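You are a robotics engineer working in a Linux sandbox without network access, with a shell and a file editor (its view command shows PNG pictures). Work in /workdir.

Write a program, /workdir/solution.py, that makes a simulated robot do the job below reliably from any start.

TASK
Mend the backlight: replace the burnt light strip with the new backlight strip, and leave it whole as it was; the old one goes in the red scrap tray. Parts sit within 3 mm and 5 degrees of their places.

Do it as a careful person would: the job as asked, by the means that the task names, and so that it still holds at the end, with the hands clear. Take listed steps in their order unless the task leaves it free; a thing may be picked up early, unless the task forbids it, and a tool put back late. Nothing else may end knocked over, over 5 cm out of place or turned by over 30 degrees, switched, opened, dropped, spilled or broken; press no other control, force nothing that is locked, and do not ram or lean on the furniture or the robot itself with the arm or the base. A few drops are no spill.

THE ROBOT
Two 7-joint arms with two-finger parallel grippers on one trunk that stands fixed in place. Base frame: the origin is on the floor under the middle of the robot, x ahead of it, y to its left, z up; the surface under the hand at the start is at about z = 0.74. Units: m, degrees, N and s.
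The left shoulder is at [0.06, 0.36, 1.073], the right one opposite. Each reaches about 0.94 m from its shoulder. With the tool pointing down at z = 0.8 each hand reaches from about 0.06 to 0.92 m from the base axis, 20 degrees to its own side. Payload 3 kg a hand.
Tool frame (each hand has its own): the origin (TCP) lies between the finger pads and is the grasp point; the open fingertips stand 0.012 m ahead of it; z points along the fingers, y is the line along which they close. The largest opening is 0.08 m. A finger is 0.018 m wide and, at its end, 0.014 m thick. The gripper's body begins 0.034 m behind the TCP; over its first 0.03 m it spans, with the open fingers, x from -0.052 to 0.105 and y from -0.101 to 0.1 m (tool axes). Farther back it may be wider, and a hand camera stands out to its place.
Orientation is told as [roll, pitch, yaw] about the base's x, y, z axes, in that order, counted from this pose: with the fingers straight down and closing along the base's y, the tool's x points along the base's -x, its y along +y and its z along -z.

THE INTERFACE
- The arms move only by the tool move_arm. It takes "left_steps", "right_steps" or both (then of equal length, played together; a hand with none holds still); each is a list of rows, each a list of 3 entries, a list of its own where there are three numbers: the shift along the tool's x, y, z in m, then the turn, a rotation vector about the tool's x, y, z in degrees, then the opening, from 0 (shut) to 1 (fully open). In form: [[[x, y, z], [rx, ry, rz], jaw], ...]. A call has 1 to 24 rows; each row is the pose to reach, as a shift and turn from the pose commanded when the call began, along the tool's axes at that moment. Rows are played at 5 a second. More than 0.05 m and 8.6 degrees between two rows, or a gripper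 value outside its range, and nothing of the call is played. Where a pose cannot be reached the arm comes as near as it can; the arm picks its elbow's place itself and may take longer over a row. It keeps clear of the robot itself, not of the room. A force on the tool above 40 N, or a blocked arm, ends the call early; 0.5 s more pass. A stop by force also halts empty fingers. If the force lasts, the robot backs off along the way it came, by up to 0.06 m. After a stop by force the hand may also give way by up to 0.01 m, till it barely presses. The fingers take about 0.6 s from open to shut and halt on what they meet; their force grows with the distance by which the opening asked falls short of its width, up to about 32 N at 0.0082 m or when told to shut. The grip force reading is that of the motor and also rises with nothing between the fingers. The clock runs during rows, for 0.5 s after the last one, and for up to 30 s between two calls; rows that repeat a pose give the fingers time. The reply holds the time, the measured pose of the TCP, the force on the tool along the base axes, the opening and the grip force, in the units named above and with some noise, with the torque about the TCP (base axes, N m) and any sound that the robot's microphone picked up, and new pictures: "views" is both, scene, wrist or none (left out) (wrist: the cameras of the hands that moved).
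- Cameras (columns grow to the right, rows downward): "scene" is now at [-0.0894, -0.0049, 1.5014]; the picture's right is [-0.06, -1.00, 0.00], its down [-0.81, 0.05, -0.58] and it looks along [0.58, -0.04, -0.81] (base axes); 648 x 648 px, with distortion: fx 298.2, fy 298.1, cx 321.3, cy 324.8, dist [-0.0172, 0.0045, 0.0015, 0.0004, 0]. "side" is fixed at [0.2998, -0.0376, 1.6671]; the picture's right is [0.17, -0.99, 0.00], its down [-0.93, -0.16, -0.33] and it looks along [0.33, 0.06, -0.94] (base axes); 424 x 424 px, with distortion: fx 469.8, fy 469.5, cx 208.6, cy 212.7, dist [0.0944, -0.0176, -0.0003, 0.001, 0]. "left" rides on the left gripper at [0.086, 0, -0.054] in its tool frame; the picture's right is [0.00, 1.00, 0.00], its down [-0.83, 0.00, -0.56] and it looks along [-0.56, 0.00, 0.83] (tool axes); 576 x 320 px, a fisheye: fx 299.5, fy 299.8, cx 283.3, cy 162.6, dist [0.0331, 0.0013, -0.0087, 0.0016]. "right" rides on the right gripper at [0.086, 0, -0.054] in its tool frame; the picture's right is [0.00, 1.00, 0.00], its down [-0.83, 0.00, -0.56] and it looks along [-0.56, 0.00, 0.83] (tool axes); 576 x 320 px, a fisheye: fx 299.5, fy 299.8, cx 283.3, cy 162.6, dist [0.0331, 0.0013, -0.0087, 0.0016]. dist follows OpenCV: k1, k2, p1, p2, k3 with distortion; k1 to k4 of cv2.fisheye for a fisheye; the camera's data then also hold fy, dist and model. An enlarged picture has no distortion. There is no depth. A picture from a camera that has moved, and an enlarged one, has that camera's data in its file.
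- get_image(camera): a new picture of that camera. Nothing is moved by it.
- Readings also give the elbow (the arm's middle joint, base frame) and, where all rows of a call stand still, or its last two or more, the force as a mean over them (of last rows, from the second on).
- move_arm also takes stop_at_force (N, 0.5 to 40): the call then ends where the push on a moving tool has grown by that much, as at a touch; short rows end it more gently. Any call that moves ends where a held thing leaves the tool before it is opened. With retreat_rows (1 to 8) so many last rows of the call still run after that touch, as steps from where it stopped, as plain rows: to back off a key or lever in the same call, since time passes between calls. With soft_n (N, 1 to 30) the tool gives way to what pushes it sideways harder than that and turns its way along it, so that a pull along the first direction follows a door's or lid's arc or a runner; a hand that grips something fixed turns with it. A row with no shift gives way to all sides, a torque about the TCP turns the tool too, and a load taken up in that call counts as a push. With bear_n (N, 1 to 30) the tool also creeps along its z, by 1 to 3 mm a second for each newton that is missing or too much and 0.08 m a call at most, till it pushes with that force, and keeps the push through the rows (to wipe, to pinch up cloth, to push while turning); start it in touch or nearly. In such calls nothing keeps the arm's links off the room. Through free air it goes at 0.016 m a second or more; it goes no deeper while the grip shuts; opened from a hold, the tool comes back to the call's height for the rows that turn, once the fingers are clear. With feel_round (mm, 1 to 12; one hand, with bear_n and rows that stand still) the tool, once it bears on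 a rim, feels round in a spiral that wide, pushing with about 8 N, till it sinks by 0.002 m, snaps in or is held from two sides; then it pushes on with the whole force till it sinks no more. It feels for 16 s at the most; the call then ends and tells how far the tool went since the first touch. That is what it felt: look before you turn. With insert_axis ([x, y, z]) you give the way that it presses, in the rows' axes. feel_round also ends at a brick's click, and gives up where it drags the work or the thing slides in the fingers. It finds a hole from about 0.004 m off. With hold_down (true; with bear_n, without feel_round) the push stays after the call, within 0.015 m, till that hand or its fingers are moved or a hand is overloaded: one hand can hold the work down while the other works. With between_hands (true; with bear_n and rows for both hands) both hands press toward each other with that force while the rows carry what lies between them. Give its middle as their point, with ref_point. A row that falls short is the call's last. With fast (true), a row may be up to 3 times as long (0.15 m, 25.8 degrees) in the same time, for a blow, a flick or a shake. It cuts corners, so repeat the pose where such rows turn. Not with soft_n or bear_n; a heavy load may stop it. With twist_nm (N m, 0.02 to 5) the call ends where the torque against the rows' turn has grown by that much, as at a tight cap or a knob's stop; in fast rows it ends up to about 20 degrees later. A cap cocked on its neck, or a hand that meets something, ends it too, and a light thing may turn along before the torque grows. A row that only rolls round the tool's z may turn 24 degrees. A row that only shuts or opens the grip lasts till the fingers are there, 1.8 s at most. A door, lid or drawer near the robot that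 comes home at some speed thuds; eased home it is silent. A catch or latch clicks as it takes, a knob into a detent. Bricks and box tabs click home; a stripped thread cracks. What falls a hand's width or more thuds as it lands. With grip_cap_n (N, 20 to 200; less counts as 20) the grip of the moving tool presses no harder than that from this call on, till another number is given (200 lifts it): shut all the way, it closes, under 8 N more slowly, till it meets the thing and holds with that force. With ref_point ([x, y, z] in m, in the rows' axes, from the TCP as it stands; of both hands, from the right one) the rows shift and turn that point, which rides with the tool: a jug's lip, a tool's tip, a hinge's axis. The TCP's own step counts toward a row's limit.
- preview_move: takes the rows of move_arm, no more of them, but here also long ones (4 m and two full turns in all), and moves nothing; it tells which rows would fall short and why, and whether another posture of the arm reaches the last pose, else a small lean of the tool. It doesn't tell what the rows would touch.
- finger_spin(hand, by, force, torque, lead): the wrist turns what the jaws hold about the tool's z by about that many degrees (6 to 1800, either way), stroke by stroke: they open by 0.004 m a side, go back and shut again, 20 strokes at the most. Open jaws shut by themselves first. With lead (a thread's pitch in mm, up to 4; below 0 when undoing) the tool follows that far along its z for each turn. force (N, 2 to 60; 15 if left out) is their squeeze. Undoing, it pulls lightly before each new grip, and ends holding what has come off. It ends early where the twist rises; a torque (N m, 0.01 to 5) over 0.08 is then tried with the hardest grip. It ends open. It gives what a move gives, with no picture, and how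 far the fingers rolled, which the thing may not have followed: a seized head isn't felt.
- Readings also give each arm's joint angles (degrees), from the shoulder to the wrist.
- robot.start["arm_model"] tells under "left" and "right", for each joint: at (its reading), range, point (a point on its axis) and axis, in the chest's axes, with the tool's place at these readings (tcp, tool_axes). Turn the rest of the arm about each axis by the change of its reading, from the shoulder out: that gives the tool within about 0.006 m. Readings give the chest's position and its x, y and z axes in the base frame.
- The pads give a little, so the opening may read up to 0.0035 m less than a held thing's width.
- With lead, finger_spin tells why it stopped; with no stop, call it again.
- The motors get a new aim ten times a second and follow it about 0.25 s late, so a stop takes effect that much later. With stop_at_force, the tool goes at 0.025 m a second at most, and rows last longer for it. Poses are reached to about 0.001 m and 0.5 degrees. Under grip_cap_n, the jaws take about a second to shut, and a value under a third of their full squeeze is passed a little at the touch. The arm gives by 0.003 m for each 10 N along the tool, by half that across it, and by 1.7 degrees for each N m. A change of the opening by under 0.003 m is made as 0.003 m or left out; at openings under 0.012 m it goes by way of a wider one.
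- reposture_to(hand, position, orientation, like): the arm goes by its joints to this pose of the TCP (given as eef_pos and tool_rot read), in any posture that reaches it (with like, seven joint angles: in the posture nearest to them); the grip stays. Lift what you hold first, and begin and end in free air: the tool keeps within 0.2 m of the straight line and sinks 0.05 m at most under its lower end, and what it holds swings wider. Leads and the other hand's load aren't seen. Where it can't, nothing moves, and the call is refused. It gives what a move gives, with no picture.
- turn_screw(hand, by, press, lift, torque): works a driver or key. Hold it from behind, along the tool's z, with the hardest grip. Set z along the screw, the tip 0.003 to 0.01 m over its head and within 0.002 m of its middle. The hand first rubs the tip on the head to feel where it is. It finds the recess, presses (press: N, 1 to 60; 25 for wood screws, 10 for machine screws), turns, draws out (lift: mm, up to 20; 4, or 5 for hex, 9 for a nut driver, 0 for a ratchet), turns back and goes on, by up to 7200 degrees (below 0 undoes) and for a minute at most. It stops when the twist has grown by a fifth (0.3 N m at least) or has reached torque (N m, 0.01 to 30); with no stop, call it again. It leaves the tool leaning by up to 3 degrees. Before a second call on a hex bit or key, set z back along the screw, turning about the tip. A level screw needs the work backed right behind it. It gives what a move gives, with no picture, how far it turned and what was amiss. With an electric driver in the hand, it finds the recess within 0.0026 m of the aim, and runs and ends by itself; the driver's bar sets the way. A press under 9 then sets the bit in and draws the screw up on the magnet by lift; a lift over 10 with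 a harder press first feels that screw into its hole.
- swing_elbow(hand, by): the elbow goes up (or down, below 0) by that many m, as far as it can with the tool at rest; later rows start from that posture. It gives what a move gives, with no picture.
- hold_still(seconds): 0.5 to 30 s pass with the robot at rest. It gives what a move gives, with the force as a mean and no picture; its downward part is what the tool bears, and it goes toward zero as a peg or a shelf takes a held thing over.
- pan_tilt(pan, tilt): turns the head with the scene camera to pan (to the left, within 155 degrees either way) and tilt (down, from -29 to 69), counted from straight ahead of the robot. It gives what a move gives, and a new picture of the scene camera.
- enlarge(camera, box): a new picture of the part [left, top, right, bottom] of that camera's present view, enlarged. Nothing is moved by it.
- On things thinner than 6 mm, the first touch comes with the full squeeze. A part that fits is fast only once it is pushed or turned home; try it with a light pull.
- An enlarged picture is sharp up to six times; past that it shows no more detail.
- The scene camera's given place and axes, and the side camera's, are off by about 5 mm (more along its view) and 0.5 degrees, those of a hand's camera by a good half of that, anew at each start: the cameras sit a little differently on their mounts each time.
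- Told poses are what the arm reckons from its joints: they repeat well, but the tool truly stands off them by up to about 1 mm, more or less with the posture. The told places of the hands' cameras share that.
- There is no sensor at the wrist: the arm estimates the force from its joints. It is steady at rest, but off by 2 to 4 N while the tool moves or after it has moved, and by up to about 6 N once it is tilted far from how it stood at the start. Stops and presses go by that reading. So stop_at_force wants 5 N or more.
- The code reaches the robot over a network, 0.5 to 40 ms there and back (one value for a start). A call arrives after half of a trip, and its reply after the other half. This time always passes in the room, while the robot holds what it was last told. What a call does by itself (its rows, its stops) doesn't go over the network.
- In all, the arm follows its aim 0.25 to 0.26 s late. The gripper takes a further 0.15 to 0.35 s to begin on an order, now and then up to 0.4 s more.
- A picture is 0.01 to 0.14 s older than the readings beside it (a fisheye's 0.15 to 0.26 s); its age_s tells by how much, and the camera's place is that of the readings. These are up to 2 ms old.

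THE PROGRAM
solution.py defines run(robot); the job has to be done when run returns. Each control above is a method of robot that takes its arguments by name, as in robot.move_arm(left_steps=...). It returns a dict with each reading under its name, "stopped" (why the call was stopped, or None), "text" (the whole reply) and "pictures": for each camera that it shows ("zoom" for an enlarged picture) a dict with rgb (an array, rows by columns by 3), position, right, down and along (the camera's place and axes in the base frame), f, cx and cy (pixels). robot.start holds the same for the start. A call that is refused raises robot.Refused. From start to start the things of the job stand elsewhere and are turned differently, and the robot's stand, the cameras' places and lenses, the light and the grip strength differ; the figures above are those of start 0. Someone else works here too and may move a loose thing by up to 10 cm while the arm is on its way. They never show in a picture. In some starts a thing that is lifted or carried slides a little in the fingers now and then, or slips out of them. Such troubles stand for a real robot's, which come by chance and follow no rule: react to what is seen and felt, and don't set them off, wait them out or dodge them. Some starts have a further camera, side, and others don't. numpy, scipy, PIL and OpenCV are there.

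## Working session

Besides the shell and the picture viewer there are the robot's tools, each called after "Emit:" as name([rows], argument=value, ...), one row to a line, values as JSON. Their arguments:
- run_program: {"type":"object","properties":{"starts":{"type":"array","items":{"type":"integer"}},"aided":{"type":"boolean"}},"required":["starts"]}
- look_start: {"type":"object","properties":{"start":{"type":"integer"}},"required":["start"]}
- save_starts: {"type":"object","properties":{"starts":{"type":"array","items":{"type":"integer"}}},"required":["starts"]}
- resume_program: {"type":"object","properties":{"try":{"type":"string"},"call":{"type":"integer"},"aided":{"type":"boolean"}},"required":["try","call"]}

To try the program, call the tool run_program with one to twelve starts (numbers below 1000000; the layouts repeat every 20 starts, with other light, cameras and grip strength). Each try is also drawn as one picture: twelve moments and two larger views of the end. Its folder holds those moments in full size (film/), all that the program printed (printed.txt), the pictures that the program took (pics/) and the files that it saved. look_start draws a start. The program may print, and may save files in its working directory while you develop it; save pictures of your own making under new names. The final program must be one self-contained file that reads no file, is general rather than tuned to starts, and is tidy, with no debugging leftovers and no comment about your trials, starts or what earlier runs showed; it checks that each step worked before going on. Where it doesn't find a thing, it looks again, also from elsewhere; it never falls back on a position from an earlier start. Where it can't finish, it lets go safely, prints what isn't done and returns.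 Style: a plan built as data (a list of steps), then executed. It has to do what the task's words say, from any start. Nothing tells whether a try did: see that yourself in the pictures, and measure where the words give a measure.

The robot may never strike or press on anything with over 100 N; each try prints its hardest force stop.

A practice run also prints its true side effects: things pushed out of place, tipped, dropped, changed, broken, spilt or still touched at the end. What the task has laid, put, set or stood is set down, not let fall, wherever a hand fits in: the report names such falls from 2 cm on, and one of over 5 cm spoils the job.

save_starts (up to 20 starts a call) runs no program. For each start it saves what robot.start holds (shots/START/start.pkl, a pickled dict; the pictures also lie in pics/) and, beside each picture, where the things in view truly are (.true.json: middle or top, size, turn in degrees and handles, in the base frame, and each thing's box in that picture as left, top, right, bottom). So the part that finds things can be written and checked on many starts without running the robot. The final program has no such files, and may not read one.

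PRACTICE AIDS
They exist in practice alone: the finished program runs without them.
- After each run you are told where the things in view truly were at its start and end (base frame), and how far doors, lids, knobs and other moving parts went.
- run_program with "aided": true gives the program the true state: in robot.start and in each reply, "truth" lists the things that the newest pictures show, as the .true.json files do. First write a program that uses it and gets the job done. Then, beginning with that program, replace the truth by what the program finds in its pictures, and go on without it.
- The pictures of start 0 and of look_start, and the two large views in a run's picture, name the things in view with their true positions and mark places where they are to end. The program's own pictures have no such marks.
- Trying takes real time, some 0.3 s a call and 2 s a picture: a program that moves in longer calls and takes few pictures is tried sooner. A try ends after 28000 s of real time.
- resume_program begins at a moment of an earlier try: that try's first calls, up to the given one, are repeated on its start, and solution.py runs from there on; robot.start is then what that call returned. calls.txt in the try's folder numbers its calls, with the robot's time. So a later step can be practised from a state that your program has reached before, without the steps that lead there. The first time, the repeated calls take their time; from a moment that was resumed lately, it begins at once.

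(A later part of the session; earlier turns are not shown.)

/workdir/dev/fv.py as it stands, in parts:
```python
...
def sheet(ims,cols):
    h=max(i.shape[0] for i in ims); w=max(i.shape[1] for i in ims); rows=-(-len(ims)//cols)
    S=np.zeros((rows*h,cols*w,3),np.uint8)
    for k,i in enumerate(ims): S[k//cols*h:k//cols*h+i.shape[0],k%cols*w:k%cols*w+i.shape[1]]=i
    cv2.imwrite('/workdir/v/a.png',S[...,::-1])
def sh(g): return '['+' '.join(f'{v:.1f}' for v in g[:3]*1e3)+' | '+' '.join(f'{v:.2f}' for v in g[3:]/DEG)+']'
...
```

Emit:
run_program(starts=[51,52,53,54,55,56,57,58,59,60])

```text
start 51: the program ran to its end; ended at 846 s after 626 calls; force stops 2, the hardest at 40 N; side effects: none; picture: runs/043_start51/film.png
truly, at the start (base frame, m): new backlight strip middle [0.617, 0.135, 0.763], turned 0.0 degrees; framed diffuser middle [0.647, -0.09, 0.782], turned -90.0 degrees; long rim bar middle [0.556, -0.09, 0.786], turned -90.0 degrees; long rim bar middle [0.738, -0.09, 0.786], turned -90.0 degrees; short rim bar middle [0.647, 0.062, 0.786], turned -90.0 degrees; short rim bar middle [0.647, -0.241, 0.786], turned -90.0 degrees; backlight scrap top [0.617, 0.245, 0.752], turned -90.0 degrees; red scrap tray middle [0.617, 0.245, 0.759], turned -90.0 degrees; repair board middle [0.617, -0.12, 0.749], turned -90.0 degrees; backlight pan middle [0.647, -0.09, 0.768], turned -90.0 degrees; yellow cloth middle [0.82, 0.484, 0.76], its own corners [[0.727, 0.554, 0.741], [0.762, 0.452, 0.741], [0.882, 0.389, 0.741], [0.813, 0.57, 0.758]], 22% lying open; leaflet middle [0.931, -0.121, 0.873], turned -85.0 degrees
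truly, at the end (base frame, m): new backlight strip middle [0.648, -0.09, 0.762], turned -91.0 degrees; framed diffuser middle [0.649, -0.091, 0.782], turned -91.0 degrees; long rim bar middle [0.557, -0.089, 0.786], turned -91.0 degrees; long rim bar middle [0.74, -0.092, 0.786], turned -91.0 degrees; short rim bar middle [0.651, 0.061, 0.786], turned -91.0 degrees; short rim bar middle [0.646, -0.241, 0.786], turned -91.0 degrees; burnt light strip middle [0.618, 0.243, 0.757], turned 0.0 degrees; backlight scrap top [0.617, 0.245, 0.752], turned -90.0 degrees; red scrap tray middle [0.617, 0.245, 0.759], turned -90.0 degrees; white lead plug middle [0.746, -0.643, 0.752], turned 0.0 degrees; repair board middle [0.618, -0.12, 0.749], turned -90.0 degrees; grey lead plug middle [0.734, -0.703, 0.752], turned -2.0 degrees; white lead middle [0.84, -0.643, 0.751]; backlight pan middle [0.649, -0.09, 0.768], turned -91.0 degrees; yellow cloth middle [0.82, 0.484, 0.76], its own corners [[0.727, 0.554, 0.741], [0.762, 0.452, 0.741], [0.882, 0.389, 0.741], [0.813, 0.57, 0.758]], 22% lying open; blue lead plug middle [0.704, -0.758, 0.752], turned -4.0 degrees

start 52: the program ran to its end; ended at 812 s after 585 calls; force stops 1, the hardest at 40 N; side effects: none; picture: runs/043_start52/film.png
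truly, at the start (base frame, m): new backlight strip middle [0.517, 0.085, 0.763], turned 0.0 degrees; framed diffuser middle [0.547, -0.14, 0.782], turned -90.0 degrees; long rim bar middle [0.456, -0.14, 0.786], turned -90.0 degrees; long rim bar middle [0.638, -0.14, 0.786], turned -90.0 degrees; short rim bar middle [0.547, 0.011, 0.786], turned -90.0 degrees; short rim bar middle [0.547, -0.291, 0.786], turned -90.0 degrees; backlight scrap top [0.509, 0.172, 0.752], turned -98.0 degrees; red scrap tray middle [0.509, 0.172, 0.759], turned -98.0 degrees; repair board middle [0.517, -0.17, 0.749], turned -90.0 degrees; backlight pan middle [0.547, -0.14, 0.768], turned -90.0 degrees; leaflet middle [0.818, -0.254, 0.873], turned -88.0 degrees; yellow cloth middle [0.72, 0.434, 0.76], its own corners [[0.627, 0.504, 0.741], [0.662, 0.402, 0.741], [0.782, 0.339, 0.741], [0.713, 0.52, 0.758]], 22% lying open
truly, at the end (base frame, m): new backlight strip middle [0.547, -0.141, 0.762], turned -90.0 degrees; framed diffuser middle [0.547, -0.141, 0.782], turned -90.0 degrees; long rim bar middle [0.456, -0.141, 0.786], turned -90.0 degrees; long rim bar middle [0.638, -0.14, 0.786], turned -90.0 degrees; short rim bar middle [0.546, 0.01, 0.786], turned -90.0 degrees; short rim bar middle [0.548, -0.292, 0.786], turned -90.0 degrees; burnt light strip middle [0.508, 0.172, 0.757], turned -7.0 degrees; backlight scrap top [0.509, 0.171, 0.752], turned -97.0 degrees; red scrap tray middle [0.509, 0.171, 0.759], turned -97.0 degrees; white lead plug middle [0.646, -0.693, 0.752], turned 0.0 degrees; repair board middle [0.517, -0.17, 0.749], turned -90.0 degrees; grey lead plug middle [0.634, -0.753, 0.752], turned -2.0 degrees; yellow cloth middle [0.72, 0.434,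 0.76], its own corners [[0.627, 0.504, 0.741], [0.662, 0.402, 0.741], [0.782, 0.339, 0.741], [0.713, 0.52, 0.758]], 22% lying open; backlight pan middle [0.547, -0.141, 0.768], turned -90.0 degrees; leaflet middle [0.818, -0.254, 0.873], turned -88.0 degrees; lead board middle [0.74, -0.748, 0.744], turned -90.0 degrees

start 53: the program ran to its end; ended at 813 s after 583 calls; force stops 0; side effects: none; picture: runs/043_start53/film.png
truly, at the start (base frame, m): new backlight strip middle [0.517, 0.085, 0.763], turned 0.0 degrees; framed diffuser middle [0.547, -0.14, 0.782], turned -90.0 degrees; long rim bar middle [0.456, -0.14, 0.786], turned -90.0 degrees; long rim bar middle [0.638, -0.14, 0.786], turned -90.0 degrees; short rim bar middle [0.547, 0.011, 0.786], turned -90.0 degrees; short rim bar middle [0.547, -0.291, 0.786], turned -90.0 degrees; backlight scrap top [0.517, 0.195, 0.752], turned -90.0 degrees; backlight pan middle [0.547, -0.14, 0.768], turned -90.0 degrees; repair board middle [0.517, -0.17, 0.749], turned -90.0 degrees; red scrap tray middle [0.517, 0.195, 0.759], turned -90.0 degrees; leaflet middle [0.827, -0.111, 0.873], turned -81.0 degrees; yellow cloth middle [0.72, 0.434, 0.76], its own corners [[0.627, 0.504, 0.741], [0.662, 0.402, 0.741], [0.782, 0.339, 0.741], [0.713, 0.52, 0.758]], 22% lying open
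truly, at the end (base frame, m): new backlight strip middle [0.549, -0.141, 0.762], turned -90.0 degrees; framed diffuser middle [0.549, -0.141, 0.782], turned -90.0 degrees; long rim bar middle [0.458, -0.141, 0.786], turned -90.0 degrees; long rim bar middle [0.64, -0.141, 0.786], turned -90.0 degrees; short rim bar middle [0.55, 0.01, 0.786], turned -90.0 degrees; short rim bar middle [0.549, -0.292, 0.786], turned -90.0 degrees; burnt light strip middle [0.517, 0.195, 0.757], turned 0.0 degrees; backlight scrap top [0.517, 0.196, 0.752], turned -90.0 degrees; red scrap tray middle [0.517, 0.196, 0.759], turned -90.0 degrees; white lead plug middle [0.646, -0.693, 0.752], turned 0.0 degrees; repair board middle [0.517, -0.17, 0.749], turned -90.0 degrees; grey lead plug middle [0.634, -0.753, 0.752], turned -2.0 degrees; yellow cloth middle [0.72, 0.434, 0.76], its own corners [[0.627, 0.504, 0.741], [0.662, 0.402, 0.741], [0.782, 0.339, 0.741], [0.713, 0.52, 0.758]], 22% lying open; backlight pan middle [0.549, -0.141, 0.768], turned -90.0 degrees; blue lead plug middle [0.604, -0.808, 0.752], turned -4.0 degrees; lead board middle [0.74, -0.748, 0.744], turned -90.0 degrees

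start 54: the program ran to its end; ended at 844 s after 615 calls; force stops 0; side effects: none; picture: runs/043_start54/film.png
truly, at the start (base frame, m): new backlight strip middle [0.617, 0.035, 0.763], turned 0.0 degrees; framed diffuser middle [0.647, -0.19, 0.782], turned -90.0 degrees; long rim bar middle [0.556, -0.19, 0.786], turned -90.0 degrees; long rim bar middle [0.738, -0.19, 0.786], turned -90.0 degrees; short rim bar middle [0.647, -0.039, 0.786], turned -90.0 degrees; short rim bar middle [0.647, -0.341, 0.786], turned -90.0 degrees; backlight scrap top [0.617, 0.145, 0.752], turned -90.0 degrees; repair board middle [0.617, -0.22, 0.749], turned -90.0 degrees; backlight pan middle [0.647, -0.19, 0.768], turned -90.0 degrees; red scrap tray middle [0.617, 0.145, 0.759], turned -90.0 degrees; yellow cloth middle [0.82, 0.384, 0.76], its own corners [[0.727, 0.453, 0.741], [0.762, 0.352, 0.741], [0.883, 0.289, 0.741], [0.813, 0.47, 0.758]], 22% lying open
truly, at the end (base frame, m): new backlight strip middle [0.65, -0.191, 0.762], turned -91.0 degrees; framed diffuser middle [0.65, -0.191, 0.782], turned -91.0 degrees; long rim bar middle [0.559, -0.19, 0.786], turned -91.0 degrees; long rim bar middle [0.741, -0.192, 0.786], turned -91.0 degrees; short rim bar middle [0.652, -0.04, 0.786], turned -91.0 degrees; short rim bar middle [0.648, -0.342, 0.786], turned -91.0 degrees; burnt light strip middle [0.616, 0.143, 0.757], turned 0.0 degrees; backlight scrap top [0.617, 0.144, 0.752], turned -90.0 degrees; red scrap tray middle [0.617, 0.144, 0.759], turned -90.0 degrees; white lead plug middle [0.746, -0.743, 0.752], turned 0.0 degrees; repair board middle [0.617, -0.22, 0.749], turned -90.0 degrees; grey lead plug middle [0.733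, -0.803, 0.752], turned -2.0 degrees; yellow cloth middle [0.82, 0.384, 0.76], its own corners [[0.727, 0.453, 0.741], [0.762, 0.352, 0.741], [0.883, 0.289, 0.741], [0.813, 0.47, 0.758]], 22% lying open; backlight pan middle [0.65, -0.191, 0.768], turned -91.0 degrees; blue lead plug middle [0.703, -0.858, 0.752], turned -4.0 degrees; lead board middle [0.84, -0.798, 0.744], turned -90.0 degrees

start 55: the program ran to its end; ended at 944 s after 671 calls; force stops 1, the hardest at 40 N; side effects: none; picture: runs/043_start55/film.png
truly, at the start (base frame, m): new backlight strip middle [0.467, 0.185, 0.763], turned 0.0 degrees; framed diffuser middle [0.497, -0.04, 0.782], turned -90.0 degrees; long rim bar middle [0.406, -0.04, 0.786], turned -90.0 degrees; long rim bar middle [0.588, -0.04, 0.786], turned -90.0 degrees; short rim bar middle [0.497, 0.111, 0.786], turned -90.0 degrees; short rim bar middle [0.497, -0.191, 0.786], turned -90.0 degrees; backlight scrap top [0.467, 0.295, 0.752], turned -90.0 degrees; leaflet middle [0.781, -0.105, 0.873], turned -81.0 degrees; red scrap tray middle [0.467, 0.295, 0.759], turned -90.0 degrees; backlight pan middle [0.497, -0.04, 0.768], turned -90.0 degrees; repair board middle [0.467, -0.07, 0.749], turned -90.0 degrees; yellow cloth middle [0.67, 0.534, 0.76], its own corners [[0.577, 0.604, 0.741], [0.612, 0.502, 0.741], [0.732, 0.439, 0.741], [0.663, 0.62, 0.758]], 22% lying open
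truly, at the end (base frame, m): new backlight strip middle [0.499, -0.04, 0.762], turned -91.0 degrees; framed diffuser middle [0.499, -0.041, 0.782], turned -91.0 degrees; long rim bar middle [0.408, -0.04, 0.786], turned -91.0 degrees; long rim bar middle [0.59, -0.041, 0.786], turned -91.0 degrees; short rim bar middle [0.5, 0.111, 0.786], turned -91.0 degrees; short rim bar middle [0.498, -0.192, 0.786], turned -90.0 degrees; burnt light strip middle [0.468, 0.294, 0.757], turned 0.0 degrees; backlight scrap top [0.467, 0.295, 0.752], turned -90.0 degrees; red scrap tray middle [0.467, 0.295, 0.759], turned -90.0 degrees; white lead plug middle [0.596, -0.593, 0.752], turned 0.0 degrees; repair board middle [0.467, -0.07, 0.749], turned -90.0 degrees; grey lead plug middle [0.584, -0.653, 0.752], turned -2.0 degrees; yellow cloth middle [0.67, 0.534, 0.76], its own corners [[0.577, 0.604, 0.741], [0.612, 0.502, 0.741], [0.732, 0.439, 0.741], [0.663, 0.62, 0.758]], 22% lying open; backlight pan middle [0.499, -0.041, 0.768], turned -91.0 degrees; blue lead plug middle [0.554, -0.708, 0.752], turned -4.0 degrees; lead board middle [0.69, -0.648, 0.744], turned -90.0 degrees
Could not put in the diffuser: stopped in row 2 (right hand): the held thing left the tool; the commanded pose is now the measured one.

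start 56: the program ran to its end; ended at 1067 s after 753 calls; force stops 1, the hardest at 40 N; side effects: none; picture: runs/043_start56/film.png
truly, at the start (base frame, m): new backlight strip middle [0.567, 0.085, 0.763], turned 0.0 degrees; framed diffuser middle [0.597, -0.14, 0.782], turned -90.0 degrees; long rim bar middle [0.506, -0.14, 0.786], turned -90.0 degrees; long rim bar middle [0.688, -0.14, 0.786], turned -90.0 degrees; short rim bar middle [0.597, 0.011, 0.786], turned -90.0 degrees; short rim bar middle [0.597, -0.291, 0.786], turned -90.0 degrees; backlight scrap top [0.567, 0.195, 0.752], turned -90.0 degrees; red scrap tray middle [0.567, 0.195, 0.759], turned -90.0 degrees; repair board middle [0.567, -0.17, 0.749], turned -90.0 degrees; backlight pan middle [0.597, -0.14, 0.768], turned -90.0 degrees; leaflet middle [0.859, -0.193, 0.873], turned -94.0 degrees; yellow cloth middle [0.77, 0.434, 0.76], its own corners [[0.677, 0.504, 0.741], [0.712, 0.402, 0.741], [0.832, 0.339, 0.741], [0.763, 0.52, 0.758]], 22% lying open; white lead plug middle [0.696, -0.693, 0.752], turned 0.0 degrees
truly, at the end (base frame, m): new backlight strip middle [0.6, -0.143, 0.762], turned -90.0 degrees; framed diffuser middle [0.601, -0.143, 0.782], turned -90.0 degrees; long rim bar middle [0.509, -0.143, 0.786], turned -90.0 degrees; long rim bar middle [0.691, -0.143, 0.786], turned -90.0 degrees; short rim bar middle [0.6, 0.008, 0.786], turned -90.0 degrees; short rim bar middle [0.6, -0.294, 0.786], turned -90.0 degrees; burnt light strip middle [0.568, 0.193, 0.757], turned 0.0 degrees; backlight scrap top [0.567, 0.195, 0.752], turned -90.0 degrees; red scrap tray middle [0.567, 0.195, 0.759], turned -90.0 degrees; white lead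 plug middle [0.696, -0.693, 0.752], turned 0.0 degrees; repair board middle [0.568, -0.17, 0.749], turned -90.0 degrees; grey lead plug middle [0.684, -0.753, 0.752], turned -2.0 degrees; yellow cloth middle [0.77, 0.434, 0.76], its own corners [[0.677, 0.504, 0.741], [0.712, 0.402, 0.741], [0.832, 0.339, 0.741], [0.763, 0.52, 0.758]], 22% lying open; backlight pan middle [0.6, -0.143, 0.768], turned -90.0 degrees; leaflet middle [0.859, -0.193, 0.873], turned -94.0 degrees; lead board middle [0.79, -0.748, 0.744], turned -90.0 degrees
Could not put in the diffuser: stopped in row 5 (right hand): the held thing left the tool; the commanded pose is now the measured one.
Could not put in the far rim bar: the far rim bar is not where it was.
Could not put in the far rim bar: the far rim bar had to be slid clear first.

start 57: the program ran to its end; ended at 800 s after 576 calls; force stops 1, the hardest at 40 N; side effects: none; picture: runs/043_start57/film.png
truly, at the start (base frame, m): new backlight strip middle [0.467, 0.185, 0.763], turned 0.0 degrees; framed diffuser middle [0.497, -0.04, 0.782], turned -90.0 degrees; long rim bar middle [0.406, -0.04, 0.786], turned -90.0 degrees; long rim bar middle [0.588, -0.04, 0.786], turned -90.0 degrees; short rim bar middle [0.497, 0.111, 0.786], turned -90.0 degrees; short rim bar middle [0.497, -0.191, 0.786], turned -90.0 degrees; backlight scrap top [0.467, 0.295, 0.752], turned -90.0 degrees; leaflet middle [0.773, -0.146, 0.873], turned -83.0 degrees; red scrap tray middle [0.467, 0.295, 0.759], turned -90.0 degrees; backlight pan middle [0.497, -0.04, 0.768], turned -90.0 degrees; repair board middle [0.467, -0.07, 0.749], turned -90.0 degrees; yellow cloth middle [0.67, 0.534, 0.76], its own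 corners [[0.577, 0.603, 0.741], [0.612, 0.502, 0.741], [0.733, 0.439, 0.741], [0.663, 0.62, 0.758]], 22% lying open
truly, at the end (base frame, m): new backlight strip middle [0.498, -0.041, 0.762], turned -90.0 degrees; framed diffuser middle [0.498, -0.041, 0.782], turned -90.0 degrees; long rim bar middle [0.407, -0.041, 0.786], turned -90.0 degrees; long rim bar middle [0.589, -0.041, 0.786], turned -90.0 degrees; short rim bar middle [0.498, 0.11, 0.786], turned -90.0 degrees; short rim bar middle [0.497, -0.192, 0.786], turned -90.0 degrees; burnt light strip middle [0.466, 0.294, 0.757], turned 0.0 degrees; backlight scrap top [0.467, 0.295, 0.752], turned -90.0 degrees; red scrap tray middle [0.467, 0.295, 0.759], turned -90.0 degrees; white lead plug middle [0.596, -0.593, 0.752], turned 0.0 degrees; repair board middle [0.467, -0.07, 0.749], turned -90.0 degrees; grey lead plug middle [0.583, -0.653, 0.752], turned -2.0 degrees; white lead middle [0.69, -0.593, 0.751]; backlight pan middle [0.498, -0.041, 0.768], turned -90.0 degrees; yellow cloth middle [0.67, 0.534, 0.76], its own corners [[0.577, 0.603, 0.741], [0.612, 0.502, 0.741], [0.733, 0.439, 0.741], [0.663, 0.62, 0.758]], 22% lying open; leaflet middle [0.773, -0.146, 0.873], turned -83.0 degrees

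start 58: the program ran to its end; ended at 801 s after 580 calls; force stops 0; side effects: none; picture: runs/043_start58/film.png
truly, at the start (base frame, m): new backlight strip middle [0.517, 0.085, 0.763], turned 0.0 degrees; framed diffuser middle [0.547, -0.14, 0.782], turned -90.0 degrees; long rim bar middle [0.456, -0.14, 0.786], turned -90.0 degrees; long rim bar middle [0.638, -0.14, 0.786], turned -90.0 degrees; short rim bar middle [0.547, 0.011, 0.786], turned -90.0 degrees; short rim bar middle [0.547, -0.291, 0.786], turned -90.0 degrees; backlight scrap top [0.517, 0.195, 0.752], turned -90.0 degrees; red scrap tray middle [0.517, 0.195, 0.759], turned -90.0 degrees; backlight pan middle [0.547, -0.14, 0.768], turned -90.0 degrees; repair board middle [0.517, -0.17, 0.749], turned -90.0 degrees; leaflet middle [0.833, -0.107, 0.873], turned -80.0 degrees; yellow cloth middle [0.72, 0.434, 0.76], its own corners [[0.627, 0.504, 0.741], [0.662, 0.402, 0.741], [0.782, 0.339, 0.741], [0.713, 0.52, 0.758]], 22% lying open
truly, at the end (base frame, m): new backlight strip middle [0.548, -0.142, 0.762], turned -90.0 degrees; framed diffuser middle [0.548, -0.142, 0.782], turned -90.0 degrees; long rim bar middle [0.457, -0.141, 0.786], turned -90.0 degrees; long rim bar middle [0.639, -0.142, 0.786], turned -90.0 degrees; short rim bar middle [0.549, 0.009, 0.786], turned -90.0 degrees; short rim bar middle [0.547, -0.293, 0.786], turned -90.0 degrees; burnt light strip middle [0.516, 0.193, 0.757], turned 0.0 degrees; backlight scrap top [0.517, 0.195, 0.752], turned -90.0 degrees; red scrap tray middle [0.517, 0.195, 0.759], turned -90.0 degrees; white lead plug middle [0.646, -0.693, 0.752], turned 0.0 degrees; repair board middle [0.517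, -0.17, 0.749], turned -90.0 degrees; grey lead plug middle [0.634, -0.753, 0.752], turned -2.0 degrees; yellow cloth middle [0.72, 0.434, 0.76], its own corners [[0.627, 0.504, 0.741], [0.662, 0.402, 0.741], [0.782, 0.339, 0.741], [0.713, 0.52, 0.758]], 22% lying open; backlight pan middle [0.548, -0.142, 0.768], turned -90.0 degrees; lead board middle [0.74, -0.748, 0.744], turned -90.0 degrees; grey lead middle [0.74, -0.753, 0.751]

start 59: the program ran to its end; ended at 808 s after 592 calls; force stops 0; side effects: none; picture: runs/043_start59/film.png
truly, at the start (base frame, m): new backlight strip middle [0.517, 0.085, 0.763], turned 0.0 degrees; framed diffuser middle [0.547, -0.14, 0.782], turned -90.0 degrees; long rim bar middle [0.456, -0.14, 0.786], turned -90.0 degrees; long rim bar middle [0.638, -0.14, 0.786], turned -90.0 degrees; short rim bar middle [0.547, 0.011, 0.786], turned -90.0 degrees; short rim bar middle [0.547, -0.291, 0.786], turned -90.0 degrees; backlight scrap top [0.517, 0.195, 0.752], turned -90.0 degrees; red scrap tray middle [0.517, 0.195, 0.759], turned -90.0 degrees; repair board middle [0.517, -0.17, 0.749], turned -90.0 degrees; backlight pan middle [0.547, -0.14, 0.768], turned -90.0 degrees; leaflet middle [0.844, -0.1, 0.873], turned -80.0 degrees
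truly, at the end (base frame, m): new backlight strip middle [0.548, -0.141, 0.762], turned -90.0 degrees; framed diffuser middle [0.548, -0.141, 0.782], turned -90.0 degrees; long rim bar middle [0.457, -0.141, 0.786], turned -90.0 degrees; long rim bar middle [0.639, -0.141, 0.786], turned -90.0 degrees; short rim bar middle [0.548, 0.011, 0.786], turned -90.0 degrees; short rim bar middle [0.548, -0.292, 0.786], turned -90.0 degrees; burnt light strip middle [0.517, 0.194, 0.757], turned 0.0 degrees; backlight scrap top [0.517, 0.195, 0.752], turned -90.0 degrees; red scrap tray middle [0.517, 0.195, 0.759], turned -90.0 degrees; white lead plug middle [0.646, -0.693, 0.752], turned 0.0 degrees; repair board middle [0.517, -0.17, 0.749], turned -90.0 degrees; grey lead plug middle [0.634, -0.753, 0.752], turned -2.0 degrees; yellow cloth middle [0.72, 0.434, 0.76], its own corners [[0.627, 0.504, 0.741], [0.662, 0.402, 0.741], [0.782, 0.339, 0.741], [0.713, 0.52, 0.758]], 22% lying open; backlight pan middle [0.548, -0.141, 0.768], turned -90.0 degrees; blue lead plug middle [0.604, -0.808, 0.752], turned -4.0 degrees; lead board middle [0.74, -0.748, 0.744], turned -90.0 degrees

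start 60: the program ran to its end; ended at 873 s after 629 calls; force stops 0; side effects: none; picture: runs/043_start60/film.png
truly, at the start (base frame, m): new backlight strip middle [0.617, 0.085, 0.763], turned 0.0 degrees; framed diffuser middle [0.647, -0.14, 0.782], turned -90.0 degrees; long rim bar middle [0.556, -0.14, 0.786], turned -90.0 degrees; long rim bar middle [0.738, -0.14, 0.786], turned -90.0 degrees; short rim bar middle [0.647, 0.012, 0.786], turned -90.0 degrees; short rim bar middle [0.647, -0.291, 0.786], turned -90.0 degrees; backlight scrap top [0.617, 0.195, 0.752], turned -90.0 degrees; red scrap tray middle [0.617, 0.195, 0.759], turned -90.0 degrees; repair board middle [0.617, -0.17, 0.749], turned -90.0 degrees; backlight pan middle [0.647, -0.14, 0.768], turned -90.0 degrees
truly, at the end (base frame, m): new backlight strip middle [0.648, -0.143, 0.762], turned -90.0 degrees; framed diffuser middle [0.649, -0.143, 0.782], turned -90.0 degrees; long rim bar middle [0.558, -0.142, 0.786], turned -90.0 degrees; long rim bar middle [0.74, -0.144, 0.786], turned -90.0 degrees; short rim bar middle [0.65, 0.008, 0.786], turned -90.0 degrees; short rim bar middle [0.648, -0.294, 0.786], turned -90.0 degrees; burnt light strip middle [0.619, 0.189, 0.757], turned 0.0 degrees; backlight scrap top [0.617, 0.194, 0.752], turned -90.0 degrees; red scrap tray middle [0.617, 0.194, 0.759], turned -90.0 degrees; white lead plug middle [0.746, -0.693, 0.752], turned 0.0 degrees; repair board middle [0.618, -0.17, 0.749], turned -90.0 degrees; grey lead plug middle [0.734, -0.753, 0.752], turned -2.0 degrees; yellow cloth middle [0.82, 0.434, 0.76], its own corners [[0.727, 0.504, 0.741], [0.762, 0.402, 0.741], [0.882, 0.339, 0.741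], [0.813, 0.52, 0.758]], 22% lying open; backlight pan middle [0.649, -0.143, 0.768], turned -90.0 degrees; lead board middle [0.84, -0.748, 0.744], turned -90.0 degrees; grey lead middle [0.84, -0.753, 0.751]
```

```bash
cd /workdir && md5sum solution.py; ls runs/043_start51 runs/043_start51/film; ls runs/043_start51/pics | tail -12; head -c 900 runs/043_start51/calls.txt; echo; tail -n 5 runs/043_start51/calls.txt | cut -c1-200; for d in runs/043_*; do echo $d $(grep -o "snap\|pop\|thud\|crack" $d/calls.txt | sort | uniq -c); cat $d/printed.txt; done
```

```text
adfc7e5aaf860d9ff71082ab62261d3d  solution.py
runs/043_start51:
calls.txt
film
film.png
pics
printed.txt
solution.py

runs/043_start51/film:
00_0s.png
01_30s.png
02_83s.png
03_141s.png
04_176s.png
05_220s.png
06_290s.png
07_359s.png
08_444s.png
09_548s.png
10_712s.png
11_846s.png
613_left.json
613_left.png
637_right.json
637_right.png
641_right.json
641_right.png
648_right.json
648_right.png
651_right.json
651_right.png
669_right.json
669_right.png
1 1.8 s move_arm
2 3.5 s move_arm
3 4.6 s pan_tilt
4 20.0 s move_arm
5 22.8 s reposture_to
6 25.4 s move_arm
7 26.5 s hold_still
8 26.5 s get_image
9 29.8 s move_arm
10 30.5 s move_arm
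11 35.4 s move_arm
12 36.4 s move_arm
13 37.3 s move_arm
14 38.4 s hold_still
15 38.5 s get_image
16 41.4 s move_arm
17 42.5 s hold_still
18 42.5 s get_image
19 45.3 s move_arm
20 46.4 s hold_still
21 46.5 s get_image
22 76.6 s move_arm
23 77.7 s hold_still
24 77.8 s get_image
25 80.2 s move_arm
26 82.9 s reposture_to
27 85.8 s move_arm
28 87.0 s hold_still
29 87.0 s get_image
30 90.4 s move_arm
31 91.1 s move_arm
32 96.1 s move_arm
33 97.0 s move_arm
34 98.0 s move_arm
35 99.1 s hold_still
36 99.1 s get_image
37 102.1 s move_arm
38 103.2 s hold_still
39 103.2 s get_image
40 106.2 s move_arm
41 107.3 s hold_still
42 107.3 s get_image
43 141.3 s move_arm
44 142.4 s hold_still
45 142.4 s get_image
46 144.6 s
622 842.1 s move_arm
623 843.2 s hold_still
624 843.3 s get_image
625 845.4 s move_arm
626 846.3 s reposture_to
runs/043_start51
runs/043_start52
runs/043_start53
runs/043_start54
runs/043_start55
Could not put in the diffuser: stopped in row 2 (right hand): the held thing left the tool; the commanded pose is now the measured one.
runs/043_start56
Could not put in the diffuser: stopped in row 5 (right hand): the held thing left the tool; the commanded pose is now the measured one.
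Could not put in the far rim bar: the far rim bar is not where it was.
Could not put in the far rim bar: the far rim bar had to be slid clear first.
runs/043_start57
runs/043_start58
runs/043_start59
runs/043_start60
```

View /workdir/runs/043_start56/film.png

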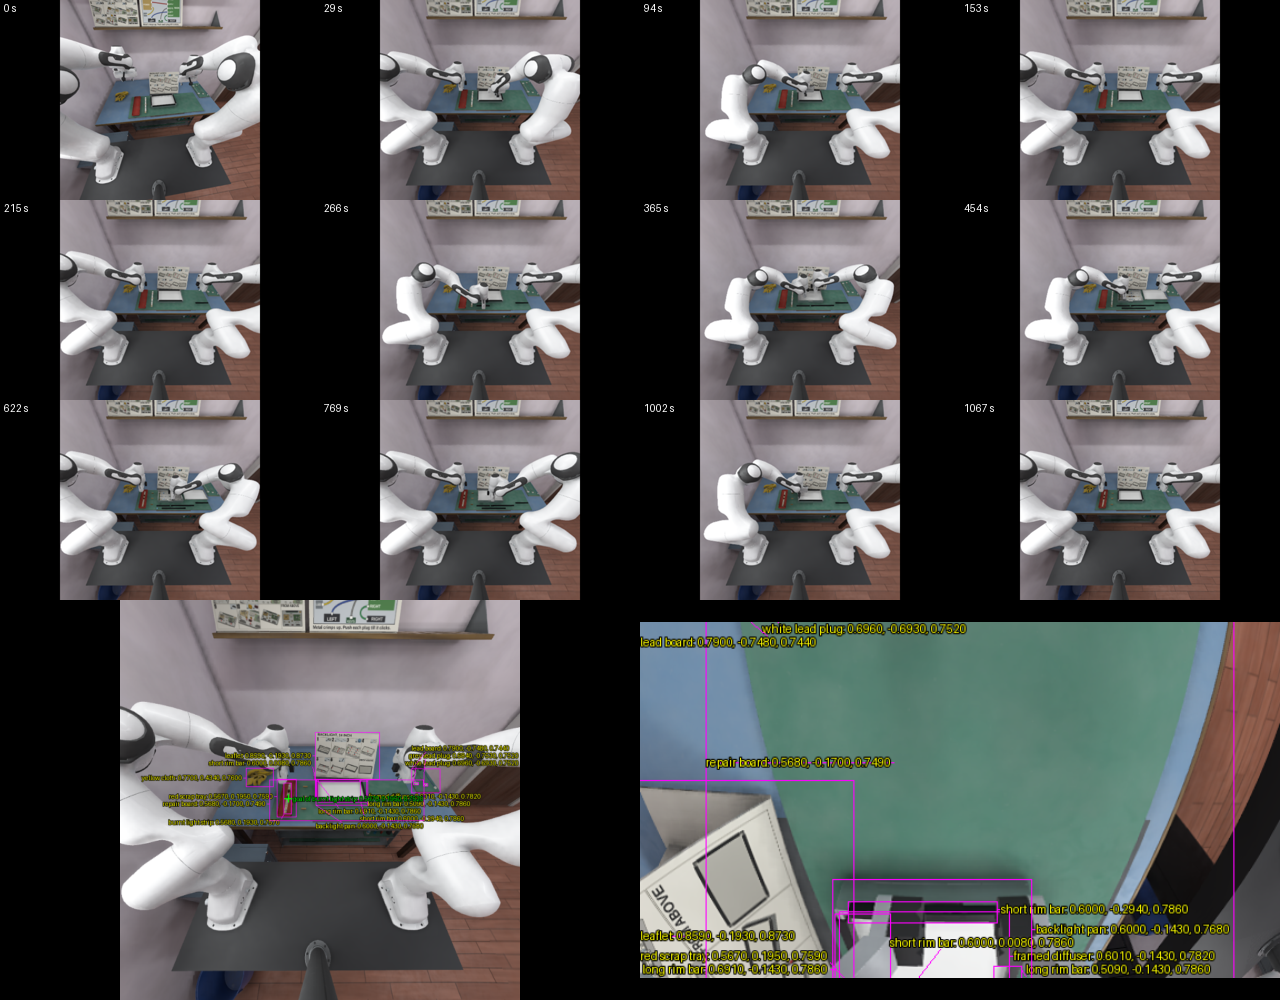

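```bash
cd /workdir && cat > dev/endsheet.py <<'E'
"""endsheet.py RUN : last open-pan view and final view of each start"""
import sys,glob,cv2,numpy as np
rows=[]
for d in sorted(glob.glob(f'/workdir/runs/{sys.argv[1]}_*')):
    fs=sorted(glob.glob(d+'/pics/*_right.png'),key=lambda f:int(f.split('/')[-1].split('_')[0]))
    def blobs(f):
        im=np.log(cv2.GaussianBlur(cv2.imread(f).astype(np.float32),(0,0),1)+8)
        b=(im[...,0]-im[...,2]>.3)&(im[...,0]-im[...,1]>.1)
        n,l,st,c=cv2.connectedComponentsWithStats(b.astype(np.uint8))
        return sum(40<a<900 and .5<w/h<2 and a>.5*w*h and 150<x<430 for (x,_,w,h,a) in st[1:])
    op=next(f for f in fs[::-1] if blobs(f)>=4)
    a=cv2.imread(op)[:,128:448].copy(); b=cv2.imread(fs[-1])[:,90:486].copy()
    cv2.putText(a,d.split('start')[1]+' '+op.split('/')[-1],(4,16),0,.5,(0,255,255),1)
    rows.append(np.hstack([a,b]))
if len(rows)%2: rows.append(rows[-1]*0)
cv2.imwrite('/workdir/v/a.png',np.vstack([np.hstack(rows[i:i+2]) for i in range(0,len(rows),2)]))
E
python dev/endsheet.py 043
```

```text
(no output)
```

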